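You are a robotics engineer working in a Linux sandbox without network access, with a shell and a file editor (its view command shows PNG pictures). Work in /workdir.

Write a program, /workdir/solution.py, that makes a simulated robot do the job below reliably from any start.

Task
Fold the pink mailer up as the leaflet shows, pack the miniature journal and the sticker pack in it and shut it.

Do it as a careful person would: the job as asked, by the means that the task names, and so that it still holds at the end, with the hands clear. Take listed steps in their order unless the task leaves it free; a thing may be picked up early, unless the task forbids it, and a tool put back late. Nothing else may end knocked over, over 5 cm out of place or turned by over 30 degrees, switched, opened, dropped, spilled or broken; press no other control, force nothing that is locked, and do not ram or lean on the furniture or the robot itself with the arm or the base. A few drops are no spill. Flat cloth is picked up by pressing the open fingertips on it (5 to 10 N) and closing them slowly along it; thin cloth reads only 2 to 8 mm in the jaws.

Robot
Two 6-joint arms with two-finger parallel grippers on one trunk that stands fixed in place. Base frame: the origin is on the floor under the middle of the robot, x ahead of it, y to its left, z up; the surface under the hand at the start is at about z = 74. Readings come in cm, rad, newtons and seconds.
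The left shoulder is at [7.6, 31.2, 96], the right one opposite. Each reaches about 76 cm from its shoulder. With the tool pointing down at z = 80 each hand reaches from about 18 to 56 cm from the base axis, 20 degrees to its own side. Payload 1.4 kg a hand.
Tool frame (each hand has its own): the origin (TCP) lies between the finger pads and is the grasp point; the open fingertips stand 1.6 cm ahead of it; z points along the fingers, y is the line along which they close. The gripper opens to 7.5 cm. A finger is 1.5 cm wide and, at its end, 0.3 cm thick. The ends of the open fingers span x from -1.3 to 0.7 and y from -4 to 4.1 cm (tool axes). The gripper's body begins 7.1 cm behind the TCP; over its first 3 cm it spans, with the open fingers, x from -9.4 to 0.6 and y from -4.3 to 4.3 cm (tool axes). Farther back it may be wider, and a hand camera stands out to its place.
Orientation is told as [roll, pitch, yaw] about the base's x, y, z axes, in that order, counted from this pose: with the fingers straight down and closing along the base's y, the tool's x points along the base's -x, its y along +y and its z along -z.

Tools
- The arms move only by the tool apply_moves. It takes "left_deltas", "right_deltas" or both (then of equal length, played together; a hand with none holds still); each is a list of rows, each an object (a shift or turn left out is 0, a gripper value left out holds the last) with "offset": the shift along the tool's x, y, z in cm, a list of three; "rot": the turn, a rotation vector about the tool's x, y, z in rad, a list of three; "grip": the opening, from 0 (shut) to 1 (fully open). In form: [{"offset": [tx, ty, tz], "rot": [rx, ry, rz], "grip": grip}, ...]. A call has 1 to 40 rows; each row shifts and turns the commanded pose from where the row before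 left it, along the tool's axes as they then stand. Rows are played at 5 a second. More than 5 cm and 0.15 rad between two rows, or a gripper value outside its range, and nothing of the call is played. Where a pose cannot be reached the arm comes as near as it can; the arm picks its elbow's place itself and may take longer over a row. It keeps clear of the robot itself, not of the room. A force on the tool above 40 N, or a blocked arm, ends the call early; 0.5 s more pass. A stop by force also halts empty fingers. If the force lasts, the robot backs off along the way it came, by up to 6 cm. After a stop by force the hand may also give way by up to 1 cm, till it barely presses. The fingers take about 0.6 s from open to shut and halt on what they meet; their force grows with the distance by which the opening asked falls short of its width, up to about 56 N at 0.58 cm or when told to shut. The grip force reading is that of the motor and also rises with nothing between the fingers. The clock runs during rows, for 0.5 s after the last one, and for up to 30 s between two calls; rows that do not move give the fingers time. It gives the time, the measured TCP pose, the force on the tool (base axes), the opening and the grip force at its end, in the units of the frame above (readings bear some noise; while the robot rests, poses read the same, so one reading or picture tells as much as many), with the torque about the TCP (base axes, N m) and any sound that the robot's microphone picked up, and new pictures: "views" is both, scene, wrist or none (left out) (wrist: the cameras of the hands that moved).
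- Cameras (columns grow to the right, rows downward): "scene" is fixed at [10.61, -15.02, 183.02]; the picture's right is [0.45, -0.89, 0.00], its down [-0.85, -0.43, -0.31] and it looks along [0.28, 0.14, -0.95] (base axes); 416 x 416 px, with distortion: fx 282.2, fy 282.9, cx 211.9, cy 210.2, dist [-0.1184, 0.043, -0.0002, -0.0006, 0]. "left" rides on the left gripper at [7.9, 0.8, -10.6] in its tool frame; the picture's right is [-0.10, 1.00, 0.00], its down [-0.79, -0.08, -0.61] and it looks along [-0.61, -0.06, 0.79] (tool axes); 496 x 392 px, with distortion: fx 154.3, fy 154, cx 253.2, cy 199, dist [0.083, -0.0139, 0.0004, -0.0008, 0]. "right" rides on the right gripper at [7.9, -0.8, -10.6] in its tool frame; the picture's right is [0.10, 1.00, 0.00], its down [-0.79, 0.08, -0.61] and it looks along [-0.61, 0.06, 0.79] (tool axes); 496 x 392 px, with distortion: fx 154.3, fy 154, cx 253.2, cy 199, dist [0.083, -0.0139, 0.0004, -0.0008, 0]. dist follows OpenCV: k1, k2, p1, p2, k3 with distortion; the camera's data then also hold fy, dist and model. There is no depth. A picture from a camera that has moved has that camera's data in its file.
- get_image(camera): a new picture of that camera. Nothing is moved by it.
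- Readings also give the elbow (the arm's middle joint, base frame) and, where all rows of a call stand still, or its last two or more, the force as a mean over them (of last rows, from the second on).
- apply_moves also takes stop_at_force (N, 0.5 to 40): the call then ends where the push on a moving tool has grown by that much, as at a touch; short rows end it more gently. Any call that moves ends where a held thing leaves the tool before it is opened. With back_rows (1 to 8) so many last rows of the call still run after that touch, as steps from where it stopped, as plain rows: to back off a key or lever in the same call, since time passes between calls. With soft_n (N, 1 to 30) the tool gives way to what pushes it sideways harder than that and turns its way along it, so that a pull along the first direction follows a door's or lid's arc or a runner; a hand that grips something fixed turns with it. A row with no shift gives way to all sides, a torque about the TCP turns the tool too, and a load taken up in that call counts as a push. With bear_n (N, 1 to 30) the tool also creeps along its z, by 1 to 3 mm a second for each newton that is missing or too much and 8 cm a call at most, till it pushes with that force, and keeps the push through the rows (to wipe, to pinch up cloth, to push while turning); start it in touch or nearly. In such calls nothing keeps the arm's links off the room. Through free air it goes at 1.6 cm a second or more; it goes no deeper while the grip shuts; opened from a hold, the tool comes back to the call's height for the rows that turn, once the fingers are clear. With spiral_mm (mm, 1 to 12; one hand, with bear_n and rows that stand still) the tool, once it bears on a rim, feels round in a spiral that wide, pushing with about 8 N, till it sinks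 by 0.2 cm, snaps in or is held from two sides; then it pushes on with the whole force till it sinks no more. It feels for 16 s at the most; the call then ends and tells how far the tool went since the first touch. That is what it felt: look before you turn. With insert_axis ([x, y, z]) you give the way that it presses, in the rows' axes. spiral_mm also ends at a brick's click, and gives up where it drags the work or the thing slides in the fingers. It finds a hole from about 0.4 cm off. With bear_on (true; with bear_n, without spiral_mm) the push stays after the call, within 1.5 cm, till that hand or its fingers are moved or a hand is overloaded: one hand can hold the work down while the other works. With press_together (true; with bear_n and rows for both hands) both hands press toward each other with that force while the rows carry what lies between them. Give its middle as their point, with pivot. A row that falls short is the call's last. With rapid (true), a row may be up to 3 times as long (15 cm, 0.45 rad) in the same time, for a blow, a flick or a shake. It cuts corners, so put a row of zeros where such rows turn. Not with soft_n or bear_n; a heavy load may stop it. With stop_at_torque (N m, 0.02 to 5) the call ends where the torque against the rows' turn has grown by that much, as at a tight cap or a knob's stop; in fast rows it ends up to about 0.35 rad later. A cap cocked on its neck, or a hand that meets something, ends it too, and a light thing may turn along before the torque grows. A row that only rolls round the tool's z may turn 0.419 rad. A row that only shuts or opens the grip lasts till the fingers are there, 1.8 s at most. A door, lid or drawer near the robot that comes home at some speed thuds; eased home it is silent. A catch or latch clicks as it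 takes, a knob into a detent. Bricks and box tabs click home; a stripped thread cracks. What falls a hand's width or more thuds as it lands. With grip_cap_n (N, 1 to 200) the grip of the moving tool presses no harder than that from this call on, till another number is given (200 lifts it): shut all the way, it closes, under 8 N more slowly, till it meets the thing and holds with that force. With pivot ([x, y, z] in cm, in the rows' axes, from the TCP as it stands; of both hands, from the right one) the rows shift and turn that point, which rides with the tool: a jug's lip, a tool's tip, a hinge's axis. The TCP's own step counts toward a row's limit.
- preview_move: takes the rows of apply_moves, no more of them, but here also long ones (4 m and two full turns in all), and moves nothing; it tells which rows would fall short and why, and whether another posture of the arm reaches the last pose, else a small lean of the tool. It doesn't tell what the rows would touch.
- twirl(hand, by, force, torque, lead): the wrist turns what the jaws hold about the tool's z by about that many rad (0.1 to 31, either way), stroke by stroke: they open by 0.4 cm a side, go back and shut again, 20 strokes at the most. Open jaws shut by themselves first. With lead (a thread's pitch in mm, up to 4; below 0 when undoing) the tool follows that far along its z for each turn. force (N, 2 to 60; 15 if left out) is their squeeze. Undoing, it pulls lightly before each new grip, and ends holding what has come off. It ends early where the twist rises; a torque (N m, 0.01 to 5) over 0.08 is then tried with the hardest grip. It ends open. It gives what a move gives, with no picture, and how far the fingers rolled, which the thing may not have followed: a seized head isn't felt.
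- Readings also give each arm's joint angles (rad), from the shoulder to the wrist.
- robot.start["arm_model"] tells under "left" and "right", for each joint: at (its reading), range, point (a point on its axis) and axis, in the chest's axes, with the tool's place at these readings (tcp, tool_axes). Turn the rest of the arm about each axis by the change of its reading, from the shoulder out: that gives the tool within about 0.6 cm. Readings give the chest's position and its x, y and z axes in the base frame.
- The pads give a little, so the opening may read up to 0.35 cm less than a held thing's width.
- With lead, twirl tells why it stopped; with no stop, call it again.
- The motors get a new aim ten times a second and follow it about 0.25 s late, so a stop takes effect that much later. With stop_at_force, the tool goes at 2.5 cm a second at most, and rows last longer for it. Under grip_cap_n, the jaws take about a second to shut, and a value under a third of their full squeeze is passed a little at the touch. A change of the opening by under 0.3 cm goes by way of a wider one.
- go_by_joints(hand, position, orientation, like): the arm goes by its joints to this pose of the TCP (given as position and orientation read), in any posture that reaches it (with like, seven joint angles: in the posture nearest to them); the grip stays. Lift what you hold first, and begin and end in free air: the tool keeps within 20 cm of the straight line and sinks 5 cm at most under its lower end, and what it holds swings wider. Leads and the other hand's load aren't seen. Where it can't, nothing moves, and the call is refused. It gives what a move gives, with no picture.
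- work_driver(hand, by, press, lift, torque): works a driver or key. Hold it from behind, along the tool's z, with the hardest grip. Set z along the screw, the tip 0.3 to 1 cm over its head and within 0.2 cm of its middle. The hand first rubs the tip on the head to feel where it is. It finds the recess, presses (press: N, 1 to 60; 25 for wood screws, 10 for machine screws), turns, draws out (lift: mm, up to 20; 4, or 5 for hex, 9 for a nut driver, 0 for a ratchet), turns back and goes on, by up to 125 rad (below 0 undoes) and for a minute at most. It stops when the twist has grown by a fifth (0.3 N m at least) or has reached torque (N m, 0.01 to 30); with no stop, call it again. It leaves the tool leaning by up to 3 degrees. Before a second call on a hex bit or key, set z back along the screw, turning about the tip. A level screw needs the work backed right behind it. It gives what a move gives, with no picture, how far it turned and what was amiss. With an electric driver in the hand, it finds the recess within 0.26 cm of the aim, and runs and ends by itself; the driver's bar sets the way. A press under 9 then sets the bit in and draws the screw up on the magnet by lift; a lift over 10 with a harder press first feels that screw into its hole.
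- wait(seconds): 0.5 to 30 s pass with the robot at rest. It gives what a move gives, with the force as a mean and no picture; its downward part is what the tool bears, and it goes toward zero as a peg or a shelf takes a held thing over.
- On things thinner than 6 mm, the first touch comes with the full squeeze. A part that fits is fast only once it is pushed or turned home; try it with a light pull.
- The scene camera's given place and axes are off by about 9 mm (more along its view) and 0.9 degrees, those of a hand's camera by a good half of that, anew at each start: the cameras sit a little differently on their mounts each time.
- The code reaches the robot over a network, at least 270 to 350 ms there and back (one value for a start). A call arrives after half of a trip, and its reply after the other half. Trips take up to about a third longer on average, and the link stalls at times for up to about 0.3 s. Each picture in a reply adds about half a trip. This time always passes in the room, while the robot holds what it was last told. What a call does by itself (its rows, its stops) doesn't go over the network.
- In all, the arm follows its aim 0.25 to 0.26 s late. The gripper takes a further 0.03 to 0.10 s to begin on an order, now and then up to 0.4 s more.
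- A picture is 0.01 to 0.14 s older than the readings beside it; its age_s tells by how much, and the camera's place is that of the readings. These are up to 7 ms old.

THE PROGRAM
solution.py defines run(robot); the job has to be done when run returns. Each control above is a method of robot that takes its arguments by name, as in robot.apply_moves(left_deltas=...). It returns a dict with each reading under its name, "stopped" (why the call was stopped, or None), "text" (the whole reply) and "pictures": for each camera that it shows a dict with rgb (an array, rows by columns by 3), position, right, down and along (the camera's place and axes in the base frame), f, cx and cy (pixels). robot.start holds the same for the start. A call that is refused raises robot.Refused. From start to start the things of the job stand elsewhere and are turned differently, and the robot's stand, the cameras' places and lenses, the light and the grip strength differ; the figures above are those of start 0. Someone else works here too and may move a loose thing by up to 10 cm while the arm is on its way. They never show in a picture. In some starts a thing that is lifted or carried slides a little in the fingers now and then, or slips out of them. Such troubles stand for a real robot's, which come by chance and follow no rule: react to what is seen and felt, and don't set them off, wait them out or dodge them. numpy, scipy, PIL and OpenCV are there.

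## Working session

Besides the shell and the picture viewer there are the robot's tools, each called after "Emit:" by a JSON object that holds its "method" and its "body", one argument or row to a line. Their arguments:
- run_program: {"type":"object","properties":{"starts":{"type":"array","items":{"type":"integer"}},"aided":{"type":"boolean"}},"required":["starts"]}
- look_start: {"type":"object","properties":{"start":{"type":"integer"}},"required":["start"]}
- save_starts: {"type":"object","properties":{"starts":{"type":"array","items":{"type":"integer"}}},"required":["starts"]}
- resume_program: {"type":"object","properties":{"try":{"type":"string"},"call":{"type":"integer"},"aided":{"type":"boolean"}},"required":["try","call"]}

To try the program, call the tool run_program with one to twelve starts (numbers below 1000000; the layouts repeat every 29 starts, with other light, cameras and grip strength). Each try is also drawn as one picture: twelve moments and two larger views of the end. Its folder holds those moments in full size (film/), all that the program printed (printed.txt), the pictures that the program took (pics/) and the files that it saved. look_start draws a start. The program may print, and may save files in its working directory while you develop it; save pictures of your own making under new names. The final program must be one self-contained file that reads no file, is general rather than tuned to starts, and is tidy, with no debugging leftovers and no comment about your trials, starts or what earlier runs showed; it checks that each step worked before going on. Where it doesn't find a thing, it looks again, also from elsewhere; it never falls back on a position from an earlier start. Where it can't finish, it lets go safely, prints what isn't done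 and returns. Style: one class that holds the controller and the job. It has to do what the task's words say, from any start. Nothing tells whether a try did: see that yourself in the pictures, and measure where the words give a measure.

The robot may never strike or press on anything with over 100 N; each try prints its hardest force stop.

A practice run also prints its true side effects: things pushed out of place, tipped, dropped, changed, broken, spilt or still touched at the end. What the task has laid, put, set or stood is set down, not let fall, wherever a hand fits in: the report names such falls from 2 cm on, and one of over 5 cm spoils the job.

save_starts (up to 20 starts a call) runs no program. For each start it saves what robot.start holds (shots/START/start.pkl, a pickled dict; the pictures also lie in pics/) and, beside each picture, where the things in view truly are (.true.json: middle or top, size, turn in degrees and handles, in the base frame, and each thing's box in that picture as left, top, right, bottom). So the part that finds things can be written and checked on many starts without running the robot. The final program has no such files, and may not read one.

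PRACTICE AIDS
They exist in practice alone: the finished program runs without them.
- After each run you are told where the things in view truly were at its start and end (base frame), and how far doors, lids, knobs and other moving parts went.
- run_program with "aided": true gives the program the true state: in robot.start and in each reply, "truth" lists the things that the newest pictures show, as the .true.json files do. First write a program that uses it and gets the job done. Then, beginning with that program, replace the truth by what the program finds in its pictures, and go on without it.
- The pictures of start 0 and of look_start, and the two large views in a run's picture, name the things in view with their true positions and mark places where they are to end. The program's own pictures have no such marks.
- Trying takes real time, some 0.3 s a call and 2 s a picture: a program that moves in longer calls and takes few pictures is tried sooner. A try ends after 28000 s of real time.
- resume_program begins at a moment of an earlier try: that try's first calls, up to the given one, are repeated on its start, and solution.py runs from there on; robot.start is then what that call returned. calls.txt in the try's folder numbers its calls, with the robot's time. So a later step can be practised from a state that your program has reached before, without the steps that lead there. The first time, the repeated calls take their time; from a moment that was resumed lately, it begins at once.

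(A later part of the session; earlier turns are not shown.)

```bash
cd /workdir; sed -n 700,910p dev/job.py
```

```text
        other = OTHER[hand]
        self.bench[:2] = max(39, self.edge + 7), 0
        if self.failures:
            self.inspect(1, *HANDS)
        (self.hold_front if hand == "left" else self.hold_side)(other)
        self.inspect(1, hand)
        for end, name in ((-1, " front ear"), (1, " back ear")):
            if self.fold(hand + name) < 45:
                self.fold_ear(hand, end)
        self.expect("back", 80, 8 if hand == "left" else 3)
        self.expect(hand + " wing", 10, 15)
        self.inspect(0.7, hand)
        if hand == "left" and not self.fold("left outer") > 20:
            self.stand_back(hand)
        elif self.fold("right wing") > 12:
            self.clear_wing(hand)
        for name in (" outer", " top", " inner"):
            self.expect(hand + name, 45, 20)
        self.roll_side(hand)
        self.seat_tabs(hand)
        for name, degrees in ((" front ear", 90), (" back ear", 90), (" outer", 90), (" top", 83), (" inner", 97)):
            self.expect(hand + name, degrees, 0.5)
        self.expect("front", 88, 2)
        self.expect("back", 85, 3)

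    def finish_side(self, hand):
        """Presses the top of a locked wall flat and lets go of the tray."""
        if not self.failures:
            self.move(hand, self.on_wall(hand, 1.6, 18), self.on_wall(hand, 1.6, 22))
            self.dwell(4)
            self.move(hand, self.on_wall(hand, 1.6, 10), self.on_wall(hand, 1.6), self.on_wall(hand, 1.6, 0, 0, 2.5, 30), step=0.4)
            self.let_go(hand)
            self.let_go(OTHER[hand])
        self.check("back", 75)

    def on_lid(self, lean, along, bend=0, beyond=0):
        """The y and z of a spot along the lid, or beyond it on the tuck flap, with the lid leaning forwards."""
        back = self.fold("back")
        return (np.array([5.9 + 5.9 * cos(back), 0.15 + 5.9 * sin(back)]) + along * np.array([-sin(lean), cos(lean)])
                + beyond * np.array([-sin(lean + bend), cos(lean + bend)]))

    def lean(self):
        return self.fold("back") + self.fold("lid") - 90

    def on_tuck(self, hand, lean, bend, opening=0.0, force=0, x=5.8, beyond=3.3):
        y, z = self.on_lid(lean, 11.45, bend, beyond)
        return self.stop(hand, [x, y, z], (45, max(lean + bend, 0), 90), opening, -force * Z)

    def hold_tuck(self, hand):
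        pose = self.lean(), self.fold("tuck")
        self.swing({hand: self.stop(hand, [19, -1, 18], (25, 25, 60), 6)})
        self.move(hand, self.on_tuck(hand, *pose, 5, x=13, beyond=7), self.on_tuck(hand, *pose, 5), step=2)
        self.move(hand, self.on_tuck(hand, *pose, 2), self.on_tuck(hand, *pose))
        self.grip(hand, 0)
        if self.width(hand) < 0.08:
            raise Trouble("the tuck flap was missed")

    def fold_tuck(self):
        self.inspect(1, *HANDS)
        self.hold_front("left")
        self.inspect(1, "right", view=FRONT_VIEW)
        self.hold_tuck("right")
        self.expect("back", 84, 2)
        self.expect("lid", 0, 6)
        self.expect("tuck", 55, 20)
        self.move("right", *[self.on_tuck("right", *pose) for pose in ((-8, 30), (-14, 60), (-20, 85), (-24, 103))])
        self.dwell()
        self.move("right", self.on_tuck("right", -17, 80), self.on_tuck("right", -10, 58))
        self.let_go("left")
        self.move("left", self.stop("left", [18, -7, 10], (30, 5, 60)), step=2.5)
        self.leave_tuck("right")
        self.expect("tuck", 55, 12)
        self.check("tuck", 42, FRONT_VIEW)

    def steady_lid(self, hand):
        """Holds the lid upright by the tuck flap, and so the tray down in its place."""
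        self.hold_tuck(hand)
        for name, degrees, spread in (("back", 88, 2), ("lid", 2, 4), ("tuck", 58, 4)):
            self.expect(name, degrees, spread)
        self.move(hand, self.on_tuck(hand, 0, 58), self.on_tuck(hand, 0, 58, 0, 6), step=0.5)

    def inspect(self, slid, *hands, view=SIDE_VIEW):
        """Looks at the mailer with these hands' cameras, to learn its placing and its folds anew."""
        for doubt, (x, y, z, *tilt) in ((slid, view), (4, FRONT_VIEW), (6, SIDE_VIEW)):
            self.swing({hand: self.reaching(hand, [x, y, z], tilt) for hand in hands})
            self.may_have_slid(doubt)
            self.cov[FOLDS, FOLDS] += np.diag([np.radians(2) ** 2 * (name in ("front", "back", "lid") and self.spread(name) > 0) for name in NAMES[1:]])
            if max([self.glance(hand) for hand in hands]) > 0.6:
                return
        raise Trouble("the mailer does not look as it should")

    def glance(self, hand):
        picture = self.snap(hand)
        return self.track(picture, guess=self.search(picture))

    def check(self, name, least, view=SIDE_VIEW):
        """Looks whether a panel stands at some angle at least."""
        self.inspect(1.5, *HANDS, view=view)
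        if self.fold(name) - self.spread(name) < least:
            raise Trouble(f"the {name} panel seems to stand at only {self.fold(name):.0f} degrees")

    def leave_tuck(self, hand):
        self.move(hand, self.on_tuck(hand, 0, 58), self.on_tuck(hand, 0, 58, 4), self.on_tuck(hand, 0, 58, 4))
        self.move(hand, self.on_tuck(hand, 0, 58, 4, x=12, beyond=7), self.on_tuck(hand, 0, 58, 4, x=18, beyond=7.5), step=2)
        for name, degrees, spread in (("back", 85, 2), ("lid", 0, 5), ("tuck", 58, 3)):
            self.expect(name, degrees, spread)

    def beside_wing(self, hand, angle, share=1.0, gap=0.0, radius=4.0):
        out, across = np.array([cos(angle), -sin(angle), 0]), np.array([-sin(angle), -cos(angle), 0])
        tilt = blend(angle, {0: (62, 0, 0, 18), 40: (58, 15, -10, 0), 70: (52, 40, -35, 0), 100: (42, 58, -55, 0), 140: (30, 60, -55, 0)})
        place = [8.7, *self.on_lid(self.lean() + 2 * cos(angle), 6.8)] + radius * out - gap * across
        return self.touching(self.stop(hand, place, tilt, 0, 2.3 * share * across), hand, across)

    def fold_wing(self, hand):
        self.centre_tray()
        self.steady_lid(OTHER[hand])
        self.inspect(1, hand)
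        self.swing({hand: self.stop(hand, [20, 0, 14], (45, 5, 10))})
        self.move(hand, self.beside_wing(hand, 0, 0, 2.5, 8), self.beside_wing(hand, 0, 0, 2.5), step=2.5)
        self.expect(hand + " wing", 88, 30)
        for part in ((0, 15, 30, 45), (60, 75, 90), (105, 120, 135, 150, 163)):
            self.move(hand, *[self.beside_wing(hand, a, min(a / 30, 1)) for a in part])
        self.dwell()
        self.move(hand, *[self.beside_wing(hand, a, 0) for a in (150, 135, 120, 100, 80, 60)], self.stop(hand, [20, 0, 14], (45, 20, 0)), step=1.5)
        self.leave_tuck(OTHER[hand])
        self.check(hand + " wing", 80, FRONT_VIEW)

    def brace(self, hand, x=3.5, gap=0.0, force=0):
        stop = self.stop(hand, [x, 5.9 + 4 * cos(self.fold("back")) + gap, 4], (62, -8, 0), 0, -force * Y)
        return self.touching(stop, hand, -Y)

    def round_corner(self, hand, lean, bend, beyond, tilt, gap=0.0, force=(0, 0), off=0.0):
        """One fingertip on the tuck flap, the other over the lid."""
        corner, jaws = self.on_lid(lean, 11.45), np.array([cos(tilt), sin(tilt)])
        normal, up = np.array([cos(lean + bend), sin(lean + bend)]), np.array([cos(lean), sin(lean)])
        tip = self.on_lid(lean, 11.45, bend, beyond) + (0.2 + off) * normal
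        opening = gap + max((corner - tip) @ jaws + 0.2, ((corner - tip) @ up + 0.2) / (jaws @ up))
        return self.stop(hand, [-3, *(tip + jaws * opening / 2)], (25, tilt, 90), opening, [0, *force])

    def over_lid(self, hand, lean, tilt, force):
        y, z = self.on_lid(lean, 9.3, -90, 0.4)
        return self.stop(hand, [-3, y, z], (25, tilt, 90), 3.7, [0, -force * cos(lean), -force * sin(lean)], finger=1)

    def raise_lid(self):
        """Stands the lid up again, by a finger under its flap, after the flap has missed the front wall."""
        def on_top(x, z, force=0):
            return self.stop("left", [x, -4.3, z], (55, 0, 0), 0, -force * Z)

        def under(lean, x=6, force=0):
            return self.reaching("right", [x, *self.on_lid(lean, 11.45, 75, 3.2)], (60, 20, 90), 0, [0, force * cos(lean), force * sin(lean)])

        lean = self.lean() + 4
        for name, degrees, spread in (("back", 87, 3), ("lid", 8, 15), ("tuck", 55, 12)):
            self.expect(name, degrees, spread)
        self.swing({"left": on_top(17, 10), "right": under(lean, 17)})
        self.move("left", on_top(9.1, 7.5), on_top(9.1, 6.2), on_top(9.1, 6.2, 14))
        self.move("right", under(lean), *[under(a, force=1.5) for a in np.linspace(lean - 15, -45, 6)])
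        self.dwell()
        self.move("right", under(-20), under(0), under(15), under(15, 17), step=1.5)
        self.move("left", on_top(9.1, 6.2), on_top(9.1, 8), on_top(17, 10))
        self.may_have_slid(2)
        self.fold_tuck()

    def bend_tuck(self):
        """Brings the lid down with its flap bent in behind the front wall, while the left hand braces the back wall."""
        lag = np.zeros(3)
        for back, *pose in SHUTTING:
            self.expect("back", back, 2)
            stop, brace = self.round_corner("right", *pose), self.brace("left", force=np.interp(pose[0], [0, 45], [0, 2.5]))
            for _ in range(3):
                self.move_both({"right": [stop._replace(place=stop.place + lag)], "left": [brace]}, step=0.5)
                miss = stop.place - self.where("right")[0]
                lag = np.clip(lag + 0.7 * miss, -2, 2)
                if np.linalg.norm(miss) < 0.45:
                    break

    def shut_lid(self):
        h = "right"
        self.centre_tray()
        if self.lean() > 15:
            self.raise_lid()
        self.move("left", self.stop("left", [21, 4, 9], (50, 0, 0)), self.brace("left", 17, 2.5), self.brace("left", gap=1.5), step=2)
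        self.move("left", self.brace("left", gap=0.3), step=0.4)
        start = self.lean(), self.fold("tuck"), 4.3, 20
        above = self.round_corner(h, *start, 1.3, off=1)
        self.swing({h: self.stop(h, [17, 1, 22], (25, 25, 60), 5)})
        self.move(h, above._replace(place=above.place + 3 * Z), step=2)
        self.move(h, above)
        self.settle(h, tolerance=0.25)
        self.expect("lid", 40, 30)
        self.bend_tuck()
        for pose in ((73, 20, 2), (76, 0, 2), (83, -3, 3), (90, -3, 7)):
            self.move(h, self.over_lid(h, *pose), step=0.5)
        self.move("left", self.brace("left"), self.brace("left", gap=1.5), self.brace("left", 17, 2.5), self.stop("left", [21, 4, 9], (50, 0, 0)), step=1.5)
        self.dwell()
        self.rise(h, 17)
        self.move(h, self.stop(h, [16, -3, 17], (15, 0, 80)), step=2.5)
        for name, degrees, spread in (("back", 88, 3), ("lid", 75, 25), ("tuck", 75, 15)):
            self.expect(name, degrees, spread)
        self.check("lid", 79, LID_VIEW)

    def tipped(self, stop, hand, degrees):
        """A stop turned outwards about the floor's edge on the hand's side."""
        hinge = self.at([SIDE[hand] * 10, 0, 0], np.eye(3))
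        R = turn(hinge.axes[:, 1] * np.radians(degrees) * SIDE[hand])
        return Stop(hinge.place + R @ (stop.place - hinge.place), R @ stop.axes, stop.opening, stop.force)

    def astride(self, hand, outer_tip, inner_tip, y=-1.5):
        (x, z), (dx, dz) = np.add(outer_tip, inner_tip) / 2, np.subtract(inner_tip, outer_tip)
        return self.stop(hand, [x, y, z], (np.degrees(np.arctan2(dz, -dx)), 0, 0, 28), np.hypot(dx, dz))
```

```bash
cd /workdir; sed -n 1,400p dev/core.py
```

```text
"""Folds the pink roll-end mailer, packs the journal and the sticker pack, and shuts it.

Lengths are in cm. The mailer's frame has its origin on the table under the middle of the
floor panel, x towards its right wall, y towards its lid and z up. A hand's pose is the
pair (place of the shut fingertips, rotation of the tool).
"""
import re
from collections import namedtuple

import cv2
import numpy as np
from scipy.optimize import least_squares
from scipy.spatial.transform import Rotation

HANDS = ("left", "right")
JOINTS = [0, 1, 3, 4, 5, 6]
READY = [0.3, 0.6, 1.6, 0.6, 1.57, 0]
TIP = np.array([0.1, 0.0, 1.6])
FULL_OPENING = 7.5
FINGER_OUTLINE = np.array([[0.65, 0.165, 1.6], [0.69, 0.627, -1.07], [0.76, 2.24, -5.0]]) - TIP
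GRIPPER_OUTLINE = np.array([[0.55, y, z] for y, z in ((6.5, -10), (6.5, -6.6), (2.5, -6.5), (0.9, -2.7), (0.4, 0.2), (0, 0.3))])
JOINT_DRAG = np.array([0.0065, 0.006, 0.005, 0.014, 0.014, 0.016])
JOINT_DRAG_PER_LOAD = np.array([0, 0.0021, 0.003, 0.005, 0, 0])
JOINT_BIAS_PER_LOAD = np.array([0, -0.0003, -0.00055, -0.006, -0.01, 0])
JOINT_SCATTER = np.array([0.003, 0.006, 0.005, 0.009, 0.007, 0.008])
JOINT_STIFFNESS = np.array([80, 80, 80, 10, 10, 10])
JOINT_LAG = np.array([0, 0, 0, 0.5, 0.5, 0.5])
CARD = 0.17
AHEAD = -np.pi / 2
ITEMS = {"journal": np.array([5.4, 7.8, 1.8]), "sticker pack": np.array([5.0, 7.0, 1.6])}
CELL = 0.25
WIDE = (24, 12, 7, 4, 3)
TABLE = np.stack(np.meshgrid(np.arange(0, 92, CELL), np.arange(-72, 72, CELL), indexing="ij"), -1)

# A waypoint: the fingertips' place, the tool's rotation, the opening, and the force to exert there.
Stop = namedtuple("Stop", "place axes opening force", defaults=(None, np.zeros(3)))

# An arm's error terms: joint zeros, sag, play, and a small twist at each joint and at the tool.
ARM_PRIOR = np.r_[[0] * 6, 0, 0, 0, 0.008, 0.015, 0, -0.002, -0.001, -0.001, -0.002, -0.003, -0.004, [0] * 42]
ARM_SPREAD = np.r_[0.012, 0.015, 0.015, 0.04, 0.04, 0.04, 0, 0.002, 0.002, 0.008, 0.008, 0, [0.0015] * 3, [0.0025] * 3,
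                   ([0.1] * 3 + [0.004] * 3) * 6, [0.25] * 3, [0.01] * 3]
ARM = {"left": slice(0, 60), "right": slice(60, 120)}
BOX, FOLDS, SLACK = slice(120, 126), slice(126, 142), slice(142, 148)
PLACING = [120, 121, 125]


def blank_panels():
    """The die-cut: each panel's parent, hinge point, hinge axis and outline when flat."""
    def both(half):
        return half + [(-x, y) for x, y in half[::-1]]

    def mirrored(points, sx, sy=1):
        return [(sx * x, sy * y) for x, y in points][::sx * sy]

    ear = [(9.48, 6.2), (14.65, 6.2), (15.03, 6.6), (15.03, 10.05), (12.6, 11.4), (9.48, 11.62)]
    outer = [(9.82, -5.95), (15.72, -6.03), (15.72, 6.03), (9.82, 5.95)]
    top = [(15.72, -5.62), (16.4, -5.62), (16.4, 5.62), (15.72, 5.62)]
    inner = [(16.4, -5.6), (22.15, -5.33), (22.15, -4.2), (22.45, -4.0), (22.45, -2.2), (22.15, -2.0),
             (22.15, 2.0), (22.45, 2.2), (22.45, 4.0), (22.15, 4.2), (22.15, 5.33), (16.4, 5.6)]
    wing = [(8.7, 12.1), (9.6, 12.2), (10.5, 12.65), (11.5, 13.55), (12.6, 15.0), (13.8, 16.95), (13.8, 20.95),
            (8.7, 22.7)]
    panels = {
        "floor": (None, (0, 0), (1, 0), both([(9.82, -5.9), (9.82, 5.9)])),
        "front": ("floor", (0, -5.9), (-1, 0),
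                  both([(0.45, -10.8), (0.9, -11.15), (1.12, -11.8), (9.48, -11.8), (9.48, -5.9)])),
        "back": ("floor", (0, 5.9), (1, 0), both([(9.48, 5.9), (9.48, 11.8)])),
        "lid": ("back", (0, 11.8), (1, 0), both([(8.7, 11.8), (8.7, 23.25)])),
        "tuck": ("lid", (0, 23.25), (1, 0), both([(8.33, 23.25), (8.33, 27.0), (8.0, 27.95), (7.35, 28.55), (6.4, 28.8)])),
    }
    for side, s in (("left", -1), ("right", 1)):
        panels[side + " front ear"] = ("front", (s * 9.48, 0), (0, -s), mirrored(ear, s, -1))
        panels[side + " back ear"] = ("back", (s * 9.48, 0), (0, -s), mirrored(ear, s))
        panels[side + " outer"] = ("floor", (s * 9.82, 0), (0, -s), mirrored(outer, s))
        panels[side + " top"] = (side + " outer", (s * 15.72, 0), (0, -s), mirrored(top, s))
        panels[side + " inner"] = (side + " top", (s * 16.4, 0), (0, -s), mirrored(inner, s))
        panels[side + " wing"] = ("lid", (s * 8.7, 0), (0, -s), mirrored(wing, s))
    return {name: (parent, np.array([*point, 0.1]), np.array([*axis, 0.0]), np.array(outline))
            for name, (parent, point, axis, outline) in panels.items()}


PANELS = blank_panels()
NAMES = list(PANELS)


def turn(vector):
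    return cv2.Rodrigues(np.asarray(vector, float))[0]


def turn_of(matrix):
    return Rotation.from_matrix(matrix).as_rotvec()


def unit(v):
    v = np.asarray(v, float)
    return v / (np.linalg.norm(v, axis=-1, keepdims=True) + 1e-12)


def tool_axes(fingers, camera_side):
    """The tool's rotation with its fingers along one direction and its camera towards another."""
    z = unit(fingers)
    y = unit(np.cross(z, camera_side))
    return np.column_stack([np.cross(y, z), y, z])


def project(picture, camera, points):
    """Pixels of points for a camera pose (place, rotation), and which of them are in the picture."""
    local = (points - camera[0]) @ camera[1]
    depth = np.maximum(local[..., 2], 0.3)
    x, y = local[..., 0] / depth, local[..., 1] / depth
    seen = (local[..., 2] > 1) & (x * x + y * y < 3.6)
    r2 = np.minimum(x * x + y * y, 3.6)
    k1, k2, p1, p2, k3 = picture.get("dist", np.zeros(5))
    radial = 1 + r2 * (k1 + r2 * (k2 + r2 * k3))
    u = picture["f"] * (x * radial + 2 * p1 * x * y + p2 * (r2 + 2 * x * x)) + picture["cx"]
    v = picture.get("fy", picture["f"]) * (y * radial + p1 * (r2 + 2 * y * y) + 2 * p2 * x * y) + picture["cy"]
    rows, columns = picture["rgb"].shape[:2]
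    return np.stack([u, v], -1), seen & (u > 3) & (v > 3) & (u < columns - 4) & (v < rows - 4)


def sample(image, pixels):
    grid = np.atleast_3d(pixels.reshape(-1, pixels.shape[-2], 2)).astype(np.float32)
    values = cv2.remap(np.asarray(image, np.float32), grid, None, cv2.INTER_LINEAR, borderMode=cv2.BORDER_REPLICATE)
    return values.reshape(pixels.shape[:-1] + image.shape[2:])


def chroma(rgb):
    """How magenta colours are, which warm or cool light leaves alone, and how warm they are."""
    red, green, blue = np.moveaxis(np.log(np.asarray(rgb, np.float32) + 4), -1, 0)
    return red + blue - 2 * green, red - blue


class Trouble(Exception):
    """A step that did not work."""


class Core:
    def __init__(self, robot):
        self.robot = robot
        self.now = robot.start
        self.chain = {hand: self.read_chain(hand) for hand in HANDS}
        self.state = np.r_[ARM_PRIOR, ARM_PRIOR, 42, 0, 74, 0, 0, -np.pi / 2, np.zeros(22)]
        self.cov = np.diag(np.r_[ARM_SPREAD, ARM_SPREAD, 3, 3, 0.5, 0.002, 0.002, 0.2, np.zeros(22)] ** 2)
        self.aim = {hand: self.joints(hand) for hand in HANDS}
        self.sent = {hand: self.forward(hand, self.aim[hand])[:2] for hand in HANDS}
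        self.heading = {hand: np.zeros(6) for hand in HANDS}
        self.trim = {hand: np.zeros(6) for hand in HANDS}
        self.force = {hand: np.zeros(3) for hand in HANDS}
        self.behind = {hand: False for hand in HANDS}
        self.servo = {hand: np.tile([1.0, 0], (6, 1)) for hand in HANDS}
        self.servo_cov = {hand: np.tile(np.diag([0.15, 0.004]) ** 2, (6, 1, 1)) for hand in HANDS}
        self.opening = {hand: FULL_OPENING for hand in HANDS}
        self.card_warmth = {hand: 0.3 for hand in HANDS}
        self.told_mount = {hand: self.given_mount(hand) for hand in HANDS}
        self.mount = dict(self.told_mount)
        self.sounds, self.carrying, self.failures = [], None, 0
        self.items, self.room, self.edge, self.bench = {}, np.full(TABLE.shape[:2], 99.0), 20, np.array([40, 0, AHEAD])
        self.build_blank()

    # ---------------------------------------------------------------- arm model

    def read_chain(self, hand):
        model, chest = self.robot.start["arm_model"][hand], np.array(self.now["chest position"])
        axes = Rotation.from_matrix(np.array(model["tool_axes"]).T).as_matrix()
        return dict(at=np.array(model["at"])[JOINTS], range=np.array(model["range"])[JOINTS],
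                    point=np.array(model["point"])[JOINTS] + chest, axis=unit(np.array(model["axis"])[JOINTS]),
                    tip=np.array(model["tcp"]) + chest + axes @ TIP, axes=axes)

    def forward(self, hand, q, twists=None):
        """Fingertip place, tool rotation, Jacobian and link frames at joint angles q."""
        chain = self.chain[hand]
        R, t, frames = np.eye(3), np.zeros(3), []
        for i, point in enumerate([*chain["point"], chain["tip"]]):
            step = turn(chain["axis"][i] * (q[i] - chain["at"][i])) if i < 6 else np.eye(3)
            frames.append((R @ point + t, R))
            if twists is not None:
                step, t = turn(twists[i, 3:]) @ step, t + R @ twists[i, :3]
            t, R = t + R @ (point - step @ point), R @ step
        tip = R @ chain["tip"] + t
        axes = np.array([frame[1] @ axis for frame, axis in zip(frames, chain["axis"])])
        levers = tip - np.array([frame[0] for frame in frames[:6]])
        return tip, R @ chain["axes"], np.vstack([np.cross(axes, levers).T, axes.T]), frames

    def gravity(self, hand, q):
        """The torque (N m) that the links' weight puts on each joint."""
        tip, R, jacobian, frames = self.forward(hand, q)
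        at = np.array([frame[0] for frame in frames[:6]])
        masses = np.array([0, 1.47, 0.98, 0.47, 0.4, 0.6])
        middles = np.array([at[0], (at[1] + at[2]) / 2, (at[2] + at[3]) / 2, 0.3 * at[3] + 0.7 * at[4], at[5],
                            tip + R @ [-4.5, 0, -11.6]])
        moments = np.cumsum((masses[:, None] * middles)[::-1], 0)[::-1] - np.cumsum(masses[::-1])[::-1, None] * at
        return (np.cross(moments, [0, 0, -0.0981]) * jacobian[3:].T).sum(1)

    def true_forward(self, hand, q, terms=None, heading=None):
        """As forward, but where the hand truly is when the motors read q."""
        terms = self.state[ARM[hand]] if terms is None else terms
        heading = self.heading[hand] if heading is None else heading
        bent = q + terms[:6] + terms[6:12] * self.gravity(hand, q) + terms[12:18] * heading
        return self.forward(hand, bent, terms[18:].reshape(7, 6))

    def solve(self, hand, pose, q, twists=None):
        q = np.array(q, float)
        for _ in range(40):
            tip, R, jacobian, _ = self.forward(hand, q, twists)
            miss = np.r_[pose[0] - tip, 20 * turn_of(pose[1] @ R.T)]
            if np.abs(miss).max() < 0.003:
                return q
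            jacobian[3:] *= 20
            step = np.linalg.solve(jacobian.T @ jacobian + 0.02 * np.eye(6), jacobian.T @ miss)
            q += step / max(1, np.abs(step).max() / 0.4)
        return None

    def inverse(self, hand, pose, q=None):
        """Motor angles that truly bring the hand to a pose, or None where it is out of reach."""
        terms, limits = self.state[ARM[hand]], self.chain[hand]["range"]
        q = self.solve(hand, pose, self.aim[hand] if q is None else q, terms[18:].reshape(7, 6))
        if q is None:
            return None
        q = q - terms[:6] - terms[6:12] * self.gravity(hand, q)
        return q if np.all((q > limits[:, 0] + 0.06) & (q < limits[:, 1] - 0.06)) else None

    def posture(self, hand, pose, q):
        """Motor angles for a pose; at the end of its reach the arm gives up some of the tool's rotation."""
        def misses(q):
            tip, R, _, _ = self.true_forward(hand, q, heading=np.zeros(6))
            return np.r_[tip - pose[0], 2 * turn_of(R @ pose[1].T)]

        exact = self.inverse(hand, pose, q)
        if exact is not None:
            return exact
        low, high = self.chain[hand]["range"].T + [[0.06, 0.06, 0.25, 0.06, 0.06, 0.06], [-0.06] * 6]
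        nearest = least_squares(misses, np.clip(q, low, high), bounds=(low, high), max_nfev=30)
        if nearest.cost > 0.3:
            raise Trouble(f"the {hand} hand cannot reach {np.round(pose[0], 1)}")
        return nearest.x

    def read_pose(self, hand):
        R = Rotation.from_euler("xyz", self.now[hand + "_orientation"]).as_matrix() @ np.diag([-1.0, 1, -1])
        return np.array(self.now[hand + "_position"]) + R @ TIP, R

    def joints(self, hand):
        return np.array(self.now[hand + "_joint angles"])[JOINTS]

    def where(self, hand):
        return self.true_forward(hand, self.joints(hand))[:2]

    def aimed(self, hand):
        return self.true_forward(hand, self.aim[hand], heading=np.zeros(6))[:2]

    def width(self, hand):
        return self.now[hand + "_width"]

    # ---------------------------------------------------------------- motion

    def play(self, tracks, resumes=3, **options):
        """Plays rows of (motor angles, opening, force) for one or both hands."""
        count, done = max(map(len, tracks.values())), 0
        while done < count or any(self.behind[hand] for hand in tracks):
            rows, first = {hand + "_deltas": [] for hand in tracks}, done
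            for _ in range(40):
                if done < count or any(self.behind[hand] for hand in tracks):
                    for hand, track in tracks.items():
                        this, following = track[min(done, len(track) - 1)], track[min(done + 1, len(track) - 1)]
                        rows[hand + "_deltas"].append(self.row(hand, this[0] + JOINT_LAG * (following[0] - this[0]), *this[1:]))
                    done += 1
            self.now = self.robot.apply_moves(**rows, **options)
            self.sounds += re.findall("click|thud", str(self.now.get("heard")))
            reason = self.now["stopped"] or "".join(f"{key}: {value}" for key, value in self.now.items() if "out of reach" in key)
            if reason:
                return self.play(self.rows_left(tracks, first, reason, resumes), resumes=resumes - 1, **options)

    def rows_left(self, tracks, first, reason, resumes):
        """What remains to play after a stop that did no harm: card leaving open jaws, or a jolt of a resting hand."""
        resting = {hand: [(self.aim[hand], self.opening[hand], self.force[hand] * share) for share in (0, 0.3, 0.7, 1)]
                   for hand in HANDS if hand not in tracks}
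        for hand in HANDS if self.now["stopped"] else tracks:
            self.aim[hand], self.behind[hand], self.force[hand] = self.joints(hand), False, np.zeros(3)
            self.sent[hand] = self.forward(hand, self.aim[hand])[:2]
        stop = re.search(r"stopped in row (\d+) \((\w+) hand", reason)
        if not (stop and resumes and stop[2] != self.carrying and ("left the tool" in reason or stop[2] in resting)):
            for hand in resting if self.now["stopped"] else tracks:
                self.anchor(hand)
            raise Trouble(f"a move ended early ({reason})")
        rests = {hand: track[min(first + int(stop[1]), len(track)) - 1:] for hand, track in tracks.items()}
        return {hand: rest[:1] * 3 + rest for hand, rest in rests.items()} | resting

    def lead(self, hand):
        """How far the motors must be told beyond their aim, against friction, weight and play."""
        load = self.gravity(hand, self.aim[hand])
        scale, bias = self.servo[hand].T
        drag = (JOINT_DRAG + JOINT_DRAG_PER_LOAD * np.abs(load)) * scale - self.state[ARM[hand]][12:18]
        jacobian = self.forward(hand, self.aim[hand])[2]
        push = self.force[hand] @ jacobian[:3] / 100 / JOINT_STIFFNESS
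        push /= max(1, np.linalg.norm(jacobian[3:] @ push) / 0.38)
        return drag * self.heading[hand] + JOINT_BIAS_PER_LOAD * load + bias + self.trim[hand] + push

    def learn_servo(self, hand):
        """Refines each joint's friction and bias by what a move through free air has left."""
        drag = (JOINT_DRAG + JOINT_DRAG_PER_LOAD * np.abs(self.gravity(hand, self.aim[hand]))) * self.heading[hand]
        for j in np.flatnonzero(np.abs(self.heading[hand]) > 0.99):
            h, cov = np.array([drag[j], 1]), self.servo_cov[hand][j] + np.diag([0, 0.0004 ** 2])
            gain = cov @ h / (h @ cov @ h + JOINT_SCATTER[j] ** 2)
            self.servo[hand][j] += gain * np.clip(self.joint_miss(hand)[j] + self.trim[hand][j], -0.015, 0.015)
            self.servo_cov[hand][j] = cov - np.outer(gain, h @ cov)

    def joint_miss(self, hand):
        return self.aim[hand] - self.state[ARM[hand]][12:18] * self.heading[hand] - self.joints(hand)

    def felt(self, hand):
        """The force that the fingertips exert, by how far the joints give."""
        weights = 1 / (JOINT_SCATTER * JOINT_STIFFNESS)
        levers = self.forward(hand, self.aim[hand])[2][:3].T / 100 * weights[:, None]
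        return self.force[hand] + np.linalg.lstsq(levers, (self.joint_miss(hand) + self.trim[hand]) / JOINT_SCATTER, rcond=None)[0]

    def row(self, hand, q, opening, force):
        self.heading[hand] = np.clip(self.heading[hand] + (q - self.aim[hand]) / 0.005, -1, 1)
        self.trim[hand] *= np.exp(-np.abs(q - self.aim[hand]) / 0.05)
        self.aim[hand], self.opening[hand], self.force[hand] = q, opening, force
        (tip0, R0), (tip1, R1) = self.sent[hand], self.forward(hand, q + self.lead(hand))[:2]
        offset, rot = R0.T @ (tip1 - R1 @ TIP - tip0) + TIP, turn_of(R0.T @ R1)
        excess = max(1, np.linalg.norm(offset) / 4.8, np.linalg.norm(rot) / 0.145)
        offset, rot = np.round(offset / excess, 2), np.round(rot / excess, 3)
        self.behind[hand] = excess > 1
        self.sent[hand] = tip0 + R0 @ (offset - TIP + turn(rot) @ TIP), R0 @ turn(rot)
        return dict(offset=offset.tolist(), rot=rot.tolist(), grip=float(np.clip(opening / FULL_OPENING, 0, 1)))

    def anchor(self, hand):
        """Tells the arm its pose anew, as rows only add to a command that a stop leaves unknown."""
        tip, R = self.sent[hand]
        orientation = Rotation.from_matrix(R @ np.diag([-1.0, 1, -1])).as_euler("xyz")
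        self.now = self.robot.go_by_joints(hand=hand, position=(tip - R @ TIP).tolist(), orientation=orientation.tolist(),
                                           like=list(self.now[hand + "_joint angles"]))

    def line_tracks(self, stops, step):
        """Rows that lead the fingertips of one or both hands, in step, in straight lines through their stops."""
        last = {hand: Stop(*self.aimed(hand), self.opening[hand], self.force[hand]) for hand in stops}
        tracks, legs = {hand: [] for hand in stops}, list(zip(*stops.values()))
        for leg in legs:
            ways = {hand: (stop.place - last[hand].place, turn_of(last[hand].axes.T @ stop.axes)) for hand, stop in zip(stops, leg)}
            length = max(np.linalg.norm(shift) for shift, _ in ways.values())
            count = int(np.ceil(max(1, length / step, *(np.linalg.norm(twist) / 0.075 for _, twist in ways.values()))))
            shares = np.cumsum([1] * count + [0.5, 0.2] * int(leg is legs[-1] and length / count > 1.05))
            for (hand, (shift, twist)), stop in zip(ways.items(), leg):
                old, track = last[hand], tracks[hand]
                last[hand] = stop = stop._replace(opening=old.opening) if stop.opening is None else stop
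                for u in shares / shares[-1]:
                    q = self.posture(hand, (old.place + shift * u, old.axes @ turn(twist * u)), track[-1][0] if track else self.aim[hand])
                    track.append((q, old.opening + (stop.opening - old.opening) * u, old.force + (stop.force - old.force) * u))
        return tracks

    def joint_track(self, hand, stop):
        goal = self.inverse(hand, stop)
        if goal is None:
            goal = self.posture(hand, stop, READY)
        start, opening = self.aim[hand], self.opening[hand] if stop.opening is None else stop.opening
        rates = [self.forward(hand, start + (goal - start) * u)[2] @ (goal - start) for u in np.linspace(0, 1, 5)]
        need = max(max(np.linalg.norm(rate[:3]) / 3.0, np.linalg.norm(rate[3:]) / 0.1) for rate in rates)
        shares = np.cumsum([0.4] + [1] * int(np.ceil(need)) + [0.5, 0.2, 0.05])
        return [(start + (goal - start) * share, opening, np.zeros(3)) for share in shares / shares[-1]]

    def move(self, hand, *stops, step=1.0, **options):
        self.move_both({hand: stops}, step, **options)

    def move_both(self, stops, step=1.0, **options):
        self.play(self.line_tracks(stops, step), **options)

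    def swing(self, stops, **options):
        self.play({hand: self.joint_track(hand, stop) for hand, stop in stops.items()}, **options)
        for hand in stops:
            self.learn_servo(hand)

    def grip(self, hand, opening, **options):
        self.play({hand: [(self.aim[hand], opening, self.force[hand])] * 2}, **options)

    def settle(self, *hands, tolerance=0.15):
        """Takes out what the joints' friction has left of a move."""
        for _ in range(4):
            late = {}
            for hand in hands:
                miss = self.joint_miss(hand)
                if np.linalg.norm(self.aimed(hand)[0] - self.where(hand)[0]) > tolerance:
                    back = (miss * self.heading[hand] < 0.9 * np.abs(miss)) & (np.abs(miss) > 0.004)
                    self.heading[hand] = np.where(back, np.sign(miss), self.heading[hand])
                    self.trim[hand] = np.where(back, 0, np.clip(self.trim[hand] + miss, -0.025, 0.025))
                    late[hand] = [(self.aim[hand], self.opening[hand], self.force[hand])]
            if not late:
                return
            self.play(late)

    # ---------------------------------------------------------------- mailer model

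    def build_blank(self):
        """Points along the panels' edges, and a map that tells the panel at each spot of the blank."""
        self.panel_map = np.full((920, 1000), -1, np.int8)
        points, tangents, owners = [], [], []
        for index, (_, _, _, outline) in enumerate(PANELS.values()):
            cv2.fillPoly(self.panel_map, [np.round((outline + [25, 15]) * 20).astype(np.int32)], index)
            for a, b in zip(outline, np.roll(outline, -1, 0)):
                count = int(np.linalg.norm(b - a) / 0.55)
                for i in range(count):
                    points.append([*(a + (b - a) * (i + 0.5) / count), 0.1])
```

```bash
cd /workdir; sed -n 400,750p dev/core.py
```

```text
                    points.append([*(a + (b - a) * (i + 0.5) / count), 0.1])
                    tangents.append([*unit(b - a), 0])
                    owners.append(index)
        self.edge_points, self.edge_tangents, self.edge_owners = map(np.array, (points, tangents, owners))
        self.hangs_on = np.eye(len(NAMES), dtype=bool)
        for index, (parent, *_) in enumerate(PANELS.values()):
            if parent:
                self.hangs_on[index] |= self.hangs_on[NAMES.index(parent)]

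    def box_pose(self, state=None):
        box = (self.state if state is None else state)[BOX]
        return box[:3].copy(), turn([box[3], box[4], 0]) @ turn([0, 0, box[5]])

    def panel_poses(self, state=None):
        state = self.state if state is None else state
        poses = [self.box_pose(state)]
        for (parent, point, axis, _), angle in zip(list(PANELS.values())[1:], state[FOLDS]):
            (t, R), fold = poses[NAMES.index(parent)], turn(axis * angle)
            poses.append((t + R @ (point - fold @ point), R @ fold))
        return np.array([pose[0] for pose in poses]), np.array([pose[1] for pose in poses])

    def at(self, place, R, opening=None, force=(0, 0, 0)):
        """A hand's stop, given in the mailer's frame, in the base frame."""
        origin, axes = self.box_pose()
        return Stop(origin + axes @ place, axes @ R, opening, axes @ force)

    def in_box(self, pose):
        origin, axes = self.box_pose()
        return axes.T @ (pose[0] - origin), axes.T @ pose[1]

    def fold(self, name):
        return np.degrees(self.state[FOLDS][NAMES.index(name) - 1])

    def expect(self, name, degrees, spread):
        self.doubt(FOLDS.start + NAMES.index(name) - 1, np.radians(spread), np.radians(degrees))

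    def spread(self, name):
        return np.degrees(np.sqrt(abs(self.cov[FOLDS, FOLDS].diagonal()[NAMES.index(name) - 1])))

    def doubt(self, index, spread, value=None):
        """Forgets what was known of one term of the state."""
        self.cov[index, :] = self.cov[:, index] = 0
        self.cov[index, index] = spread ** 2
        if value is not None:
            self.state[index] = value

    def may_have_slid(self, distance):
        for index, spread in ((0, distance), (1, distance), (5, distance / 12)):
            self.cov[BOX.start + index, BOX.start + index] += spread ** 2

    def first_hit(self, poses, eye, rays):
        """The panel that each ray meets first (-1 for none), and at what multiple of the ray."""
        nearest, panel = np.full(len(rays), np.inf), np.full(len(rays), -1)
        for index, (t, R) in enumerate(zip(*poses)):
            start, along = (eye - t) @ R - [0, 0, 0.1], rays @ R
            reach = -start[2] / np.where(np.abs(along[:, 2]) < 1e-9, 1e-9, along[:, 2])
            cell = np.clip((start[:2] + reach[:, None] * along[:, :2] + [25, 15]) * 20 + 0.5, 0, [999, 919]).astype(int)
            hit = (self.panel_map[cell[:, 1], cell[:, 0]] == index) & (reach > 0) & (reach < nearest)
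            nearest[hit], panel[hit] = reach[hit], index
        return panel, nearest

    # ---------------------------------------------------------------- cameras

    def given_mount(self, hand):
        picture, (tip, R) = self.now["pictures"][hand], self.read_pose(hand)
        place, axes = self.given_camera(picture)
        return R.T @ (place - tip), R.T @ axes

    @staticmethod
    def given_camera(picture):
        axes = np.column_stack([picture["right"], picture["down"], picture["along"]])
        return np.array(picture["position"]), Rotation.from_matrix(axes).as_matrix()

    def snap(self, hand):
        """A picture from a hand's camera, with the arm's posture."""
        picture = dict(self.robot.get_image(camera=hand)["pictures"][hand])
        place, axes = self.given_camera(picture)
        R = axes @ self.told_mount[hand][1].T
        q = self.solve(hand, (place - R @ self.told_mount[hand][0], R), self.joints(hand))
        picture.update(hand=hand, q=self.joints(hand) if q is None else q, heading=self.heading[hand].copy(), width=self.width(hand))
        return picture

    def camera(self, picture, state=None):
        state, hand = self.state if state is None else state, picture["hand"]
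        tip, R, _, _ = self.true_forward(hand, picture["q"], state[ARM[hand]], picture["heading"])
        tip, R = tip + state[SLACK][:3], turn(state[SLACK][3:]) @ R
        return tip + R @ self.mount[hand][0], R @ self.mount[hand][1]

    def behind_gripper(self, picture, camera, points):
        """Which points the hand's own gripper hides from its camera."""
        place, axes = self.mount[picture["hand"]]
        rays = (points - camera[0]) @ camera[1] @ axes.T
        share = (FINGER_OUTLINE[0, 0] - place[0]) / np.minimum(rays[..., 0], -1e-6)
        aside, along, jaw = np.abs(place[1] + share * rays[..., 1]), place[2] + share * rays[..., 2], picture["width"] / 2
        inner = np.interp(along, [-5.1, -5, 0], [0, 0.4 * jaw, 0.9 * jaw]) - 0.3
        outer = np.interp(along, GRIPPER_OUTLINE[:, 2], GRIPPER_OUTLINE[:, 1] + [0, 0, jaw, jaw, jaw, 0])
        return (share < 1) & (aside > inner) & (aside < outer)

    def top_view(self, picture):
        """The colours that a picture gives to the table's cells, and which cells it shows."""
        camera, points = self.camera(picture), np.dstack([TABLE, np.full(TABLE.shape[:2], self.state[BOX][2])])
        pixels, seen = project(picture, camera, points)
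        return sample(cv2.GaussianBlur(picture["rgb"], (0, 0), 0.8), pixels), seen & ~self.behind_gripper(picture, camera, points)

    def pinkness(self, rgb, camera):
        magenta, warmth = chroma(rgb)
        warmth = warmth - self.card_warmth[camera]
        return np.clip((magenta - 0.15 * np.maximum(warmth, 0) - 0.04) / 0.26, 0, 1) * np.clip(2.8 + 10 * warmth, 0, 1)

    @staticmethod
    def edge_normals(picture, camera, points, tangents, outward):
        pixels, seen = project(picture, camera, points)
        along = project(picture, camera, points + 0.02 * tangents)[0] - pixels
        out = project(picture, camera, points + 0.02 * outward)[0] - pixels
        normals = unit(along[:, ::-1] * [1, -1])
        return pixels, normals * np.sign((normals * out).sum(1))[:, None], seen

    def finger_edges(self, width):
        points, tangents, outward = [], [], []
        for side in (1, -1):
            for a, b in zip(FINGER_OUTLINE, FINGER_OUTLINE[1:]):
                for share in np.linspace(0.12, 0.88, 10):
                    points.append((a + (b - a) * share + [0, width / 2, 0]) * [1, side, 1])
                    tangents.append(unit(b - a) * [1, side, 1])
                    outward.append([0, side, 0])
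        if width < 0.1:
            points, tangents, outward = points + [FINGER_OUTLINE[0] * [1, 0, 1]] * 3, tangents + [[0, 1, 0]] * 3, outward + [[0, 0, 1]] * 3
        return np.array(points), np.array(tangents), np.array(outward)

    def fit_mount(self, hand, pictures):
        """Places a hand's camera by where its pictures show the fingers."""
        place, axes = self.mount[hand]
        edges = [self.finger_edges(picture["width"]) for picture in pictures]
        reds = [np.log(cv2.GaussianBlur(picture["rgb"][..., 0].astype(np.float32), (0, 0), 0.7) + 10) for picture in pictures]
        shifts = np.mgrid[-1:1.01:0.125, -1.5:1.51:0.125, -3:3.01:0.25].reshape(3, -1).T @ axes.T
        score = 0
        for picture, red, edge in zip(pictures, reds, edges):
            normals = self.edge_normals(picture, (place, axes), *edge)[1]
            pixels = project(picture, (place, axes), edge[0] - shifts[:, None])[0]
            score += np.minimum(sample(red, pixels + 1.5 * normals) - sample(red, pixels - 1.5 * normals), 0.7).sum(1)
        x = np.r_[shifts[np.argmax(score)], 0, 0, 0]

        def mounted(x):
            return turn(0.006 * x[3:]) @ (place + x[:3]), turn(0.006 * x[3:]) @ axes

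        def misses(x):
            return np.concatenate([((project(picture, mounted(x), points)[0] - found) * normals).sum(1)
                                   for picture, points, found, normals in matches] + [x[3:]])

        for _ in range(3):
            matches, offsets = [], np.arange(-3, 3.1, 0.5)
            for picture, edge in zip(pictures, edges):
                pixels, normals, _ = self.edge_normals(picture, mounted(x), *edge)
                profile = sample(picture["rgb"][..., 0], pixels[:, None] + offsets[:, None] * normals[:, None])
                rise = np.maximum(np.diff(profile, axis=1), 0) ** 2
                found = pixels + normals * (rise @ (offsets[:-1] + 0.25) / (rise.sum(1) + 1e-6))[:, None]
                clear = profile[:, -1] - profile[:, 0] > 15
                matches.append((picture, edge[0][clear], found[clear], normals[clear]))
            x = least_squares(misses, x, loss="cauchy", f_scale=0.4).x
        self.mount[hand] = mounted(x)
        return np.median(np.abs(misses(x)))

    # ---------------------------------------------------------------- tracking the mailer

    def edge_geometry(self, state, eye):
        """The edge points as the outline of card of some thickness, with their tangents and outward directions."""
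        poses = self.panel_poses(state)
        t, R = poses[0][self.edge_owners], poses[1][self.edge_owners]
        points = np.einsum("nij,nj->ni", R, self.edge_points) + t
        tangents = np.einsum("nij,nj->ni", R, self.edge_tangents)
        outward = unit(np.cross(tangents, points - eye))
        outward *= np.sign((outward * np.cross(tangents, R[:, :, 2])).sum(1))[:, None]
        points += outward * np.abs((outward * R[:, :, 2]).sum(1))[:, None] * CARD / 2
        return poses, points, tangents, outward

    def match_edges(self, picture, state, reach):
        """Finds, within reach pixels of where the model puts it, the outline of the card."""
        camera = self.camera(picture, state)
        poses, points, tangents, outward = self.edge_geometry(state, camera[0])
        pixels, normals, seen = self.edge_normals(picture, camera, points, tangents, outward)
        seen &= ~self.behind_gripper(picture, camera, points)
        rays = points - camera[0]
        pixel = np.linalg.norm(rays, axis=1, keepdims=True) / picture["f"]
        for gap in (1.0, 3.5):
            seen &= self.first_hit(poses, camera[0], rays + gap * pixel * outward)[0] < 0
        seen &= self.first_hit(poses, camera[0], rays - (CARD / 2 + 2 * pixel) * outward)[0] >= 0
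        index = np.flatnonzero(seen)
        if len(index) == 0:
            return index, pixels[index], normals[index], index
        offsets = np.arange(-reach - 3, reach + 3.01, 0.5)
        colours = sample(picture["rgb"], pixels[index, None] + offsets[:, None] * normals[index, None])
        pink = self.pinkness(colours, picture["hand"])
        drop = (pink[:, :-12] + pink[:, 2:-10] + pink[:, 4:-8] - pink[:, 8:-4] - pink[:, 10:-2] - pink[:, 12:]) / 3
        best, each = np.argmax(drop - 0.25 * np.abs(offsets[6:-6]) / reach, 1), np.arange(len(index))
        window = colours[each[:, None], best[:, None] + np.arange(13)]
        inside, outside = window[:, :2].mean(1), window[:, -2:].mean(1)
        hidden = (chroma(outside)[1] < self.card_warmth[picture["hand"]] + 0.12) & (outside[:, 0] < 0.55 * inside[:, 0])
        contrast = inside - outside * ((inside * outside).sum(1) / ((outside ** 2).sum(1) + 1))[:, None]
        share = ((window - outside[:, None]) * contrast[:, None]).sum(2) / (((inside - outside) * contrast).sum(1)[:, None] + 1e-3)
        found = pixels[index] + normals[index] * (offsets[best] + 0.5 * np.clip(share, -0.2, 1.2).sum(1) - 0.25)[:, None]
        good = (drop[each, best] > 0.45) & ~hidden
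        return index[good], found[good], normals[index][good], index

    def edge_jacobian(self, picture, state, index, normals):
        """Pixels of the edge points, and how they move along their normals with each term of the state."""
        hand, camera = picture["hand"], self.camera(picture, state)
        poses, points, _, _ = self.edge_geometry(state, camera[0])
        points = points[index]
        pixels = project(picture, camera, points)[0]
        pull = np.column_stack([((project(picture, camera, points + 0.01 * axis)[0] - pixels) * normals).sum(1) * 100
                                for axis in np.eye(3)])
        H = np.zeros((len(index), len(state)))
        H[:, BOX] = np.hstack([pull, np.cross(points - poses[0][0], pull)])
        for k, (_, point, axis, _) in enumerate(PANELS.values()):
            if k:
                swing = np.cross(poses[1][k] @ axis, points - poses[0][k] - poses[1][k] @ point)
                H[:, FOLDS.start + k - 1] = (swing * pull).sum(1) * self.hangs_on[self.edge_owners[index], k]
        tip, _, jacobian, frames = self.true_forward(hand, picture["q"], state[ARM[hand]], picture["heading"])
        H[:, SLACK] = -np.hstack([pull, np.cross(points - tip, pull)])
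        twists = [np.block([[R, np.cross(R.T, tip - point).T], [np.zeros((3, 3)), R]]) for point, R in frames]
        H[:, ARM[hand]] = H[:, SLACK] @ np.hstack([jacobian, jacobian * self.gravity(hand, picture["q"]),
                                                   jacobian * picture["heading"], *twists])
        return pixels, H

    def track(self, picture, reaches=(12, 7, 4, 3), need=0.4, guess=None):
        """Refines arms, mailer and folds by one picture; tells what share of the outline was where it should be."""
        for index, spread in zip(range(SLACK.start, SLACK.stop), [0.07] * 3 + [0.003] * 3):
            self.doubt(index, spread, 0)
        state, identity = self.state.copy() if guess is None else guess, np.eye(len(self.state))
        for reach in reaches:
            index, found, normals, sought = self.match_edges(picture, state, reach)
            if len(index) < 12:
                return 0.0
            for scale in (reach, reach / 2, reach / 4):
                pixels, H = self.edge_jacobian(picture, state, index, normals)
                miss = ((found - pixels) * normals).sum(1)
                weighted = H.T / (1 + (miss / scale) ** 2) / max(1.2, reach / 3) ** 2
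                cov = np.linalg.solve(identity + self.cov @ weighted @ H, self.cov)
                state = self.state + cov @ weighted @ (miss + H @ (state - self.state))
        share = np.sum(np.abs(miss) < 1.5) / len(sought)
        picture.update(state=state.copy(), found=found[np.abs(miss) < 1.5])
        if share > need:
            self.state, self.cov = state, (cov + cov.T) / 2
            self.state[SLACK] = 0
        return share

    def search(self, picture):
        """A coarse guess of the state: each doubtful term in turn is set where the card best covers what is pink."""
        pink, camera = self.pinkness(cv2.GaussianBlur(picture["rgb"], (0, 0), 1), picture["hand"]), self.camera(picture)
        lit = picture["rgb"][..., 0] > 0.3 * np.average(picture["rgb"][..., 0], weights=pink + 1e-6)
        gripper = project(picture, self.mount[picture["hand"]], np.r_[GRIPPER_OUTLINE, GRIPPER_OUTLINE[::-1] * [1, -1, 1]])[0]
        evidence = cv2.fillPoly((2 * pink - 1) * np.where(lit, 1, 0.15), [gripper.astype(np.int32)], 0)
        guess, spreads = self.state.copy(), np.sqrt(np.abs(self.cov.diagonal()))

        def score(index, value):
            guess[index], mask = value, np.zeros(pink.shape, np.uint8)
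            for panel, (t, R) in enumerate(zip(*self.panel_poses(guess))):
                outline = project(picture, camera, self.edge_points[self.edge_owners == panel] @ R.T + t)[0]
                cv2.fillPoly(mask, [np.round(outline).astype(np.int32)], 1)
            return evidence[mask > 0].sum() - 15 * ((value - self.state[index]) / spreads[index]) ** 2

        for scale in (2.5, 1.5, 0.6):
            for index in [*range(FOLDS.start, FOLDS.stop), *PLACING]:
                if spreads[index] > (0.06 if index > PLACING[1] else 0.7):
                    guess[index] = max(guess[index] + scale * spreads[index] * np.linspace(-1, 1, 13), key=lambda value: score(index, value))
        return guess

    def on_blank(self, points, placing):
        """Which spots of the table the flat blank covers when it lies at a placing (x, y, yaw)."""
        local = (points - placing[:2]) @ turn([0, 0, placing[2]])[:2, :2]
        cell = np.clip((local + [25, 15]) * 20 + 0.5, 0, [999, 919]).astype(int)
        return self.panel_map[cell[..., 1], cell[..., 0]] >= 0

    def guess_blank(self, picture):
        """The likeliest placings of the flat blank anywhere on the table; also learns its colour in this camera."""
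        colours, seen = self.top_view(picture)
        magenta, warmth = chroma(colours)
        pink = seen & (magenta > 0.15)
        evidence, around = (2.0 * pink - seen)[::4, ::4].astype(np.float32), np.moveaxis(np.mgrid[-30:31, -30:31], 0, -1)
        yaws, guesses = AHEAD + np.radians(np.arange(-180, 180, 4)), []
        scores = np.array([cv2.filter2D(evidence, -1, self.on_blank(around, [0, 0, yaw]).astype(np.float32),
                                        borderType=cv2.BORDER_CONSTANT) for yaw in yaws])
        while len(guesses) < 3 and scores.max() > 300:
            k, *cell = np.unravel_index(scores.argmax(), scores.shape)
            guesses.append(np.r_[TABLE[::4, ::4][tuple(cell)], np.unwrap([self.state[BOX][5], yaws[k]])[1]])
            scores[np.cos(yaws - yaws[k]) > 0.85] = 0
        if guesses:
            self.card_warmth[picture["hand"]] = np.median(warmth[pink & self.on_blank(TABLE, guesses[0])])
        return guesses

    def find_blank(self, picture):
        for placing in self.guess_blank(picture):
            guess = self.state.copy()
            guess[PLACING] = placing
            if self.track(picture, WIDE, 0.55, guess) > 0.55:
                return True
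        return False

    def item_cells(self, picture, name):
        """The table's cells that a picture shows in an item's colour, where they lie thickest."""
        colours, seen = self.top_view(picture)
        magenta, warmth = chroma(colours)
        warmth -= self.card_warmth[picture["hand"]]
        teal, yellow = (magenta + warmth < -0.4) & (magenta < 0), (magenta < -0.45) & (warmth > 0.3)
        mask = (seen & (colours[..., 1] > 15) & (teal if name == "journal" else yellow)).astype(np.float32)
        mask *= cv2.blur(mask, (7, 7)) > 0.18
        thickest = TABLE.reshape(-1, 2)[cv2.GaussianBlur(mask, (0, 0), 3 / CELL).argmax()]
        return TABLE[(mask > 0) & (np.linalg.norm(TABLE - thickest, axis=2) < 8)]

    def find_item(self, picture, name, foot=0.0):
        """The placing (x, y, yaw) of an item that lies flat, and by how much its outline misses; or None."""
        cells, eye = self.item_cells(picture, name), self.camera(picture)[0] - [0, 0, self.state[BOX][2]]
        if len(cells) * CELL ** 2 < 7:
            return None
        corners = np.array([[x, y, z] for x in (-0.5, 0.5) for y in (-0.5, 0.5) for z in (0, 1)]) * ITEMS[name]
        directions = np.array([turn([0, 0, angle])[:2, 0] for angle in np.radians(np.arange(0, 360, 10))]).T

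        def misses(placing):
            rays = corners @ turn([0, 0, placing[2]]).T + [*placing[:2], foot] - eye
            beyond = (eye - rays * eye[2] / rays[:, 2:])[:, :2] @ directions - (cells @ directions).max(0)
            top, whole = beyond[1::2].max(0), beyond.max(0)
            return 0.8 * np.clip(0, top, whole) + 0.2 * whole

        fit = min((least_squares(misses, [*cells.mean(0), yaw], loss="soft_l1", f_scale=0.3) for yaw in (0, 0.8, 1.6, 2.4)),
                  key=lambda fit: fit.cost)
        return fit.x, np.sqrt(np.mean(fit.fun ** 2))

    def map_table(self, pictures):
        """Finds the table's near edge, and for each of its cells how far it is to the things that stand at the back."""
        views, bare, warm = 0, 0, 0
        for picture in pictures:
            colours, seen = self.top_view(picture)
            magenta, warmth = chroma(colours)
            warmth -= self.card_warmth[picture["hand"]]
            views, bare, warm = views + seen, bare + (seen & (magenta < 0.05) & (warmth > 0.22)), warm + seen * warmth
        blank = self.on_blank(TABLE, self.state[PLACING])
        warm = np.where((views > 0) & ~blank, warm / np.maximum(views, 1), np.nan)
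        x, slope, y = np.mgrid[14:42:0.5, -0.2:0.201:0.01, -55:55:1]
        cells = (np.stack([y, x + slope * y], -1) - TABLE[0, 0, ::-1]) / CELL
        steps = np.nansum(np.clip(sample(warm, cells + [0, 4]) - sample(warm, cells - [0, 4]), -0.25, 0.25), -1)
        self.edge = x[..., 0].flat[steps.argmax()] if steps.max() > 8 else 20
        taken = (bare < 0.3 * views) & (TABLE[..., 0] > 48) & ~blank
        for placing in self.items.values():
            taken &= np.linalg.norm(TABLE - placing[:2], axis=2) > 6
        taken = cv2.morphologyEx(taken.astype(np.uint8), cv2.MORPH_OPEN, np.ones((11, 11)))
        self.room = cv2.distanceTransform(1 - taken, cv2.DIST_L2, 5) * CELL

    def room_at(self, points):
        return sample(self.room, (points[..., :2] - TABLE[0, 0])[..., ::-1] / CELL)
```

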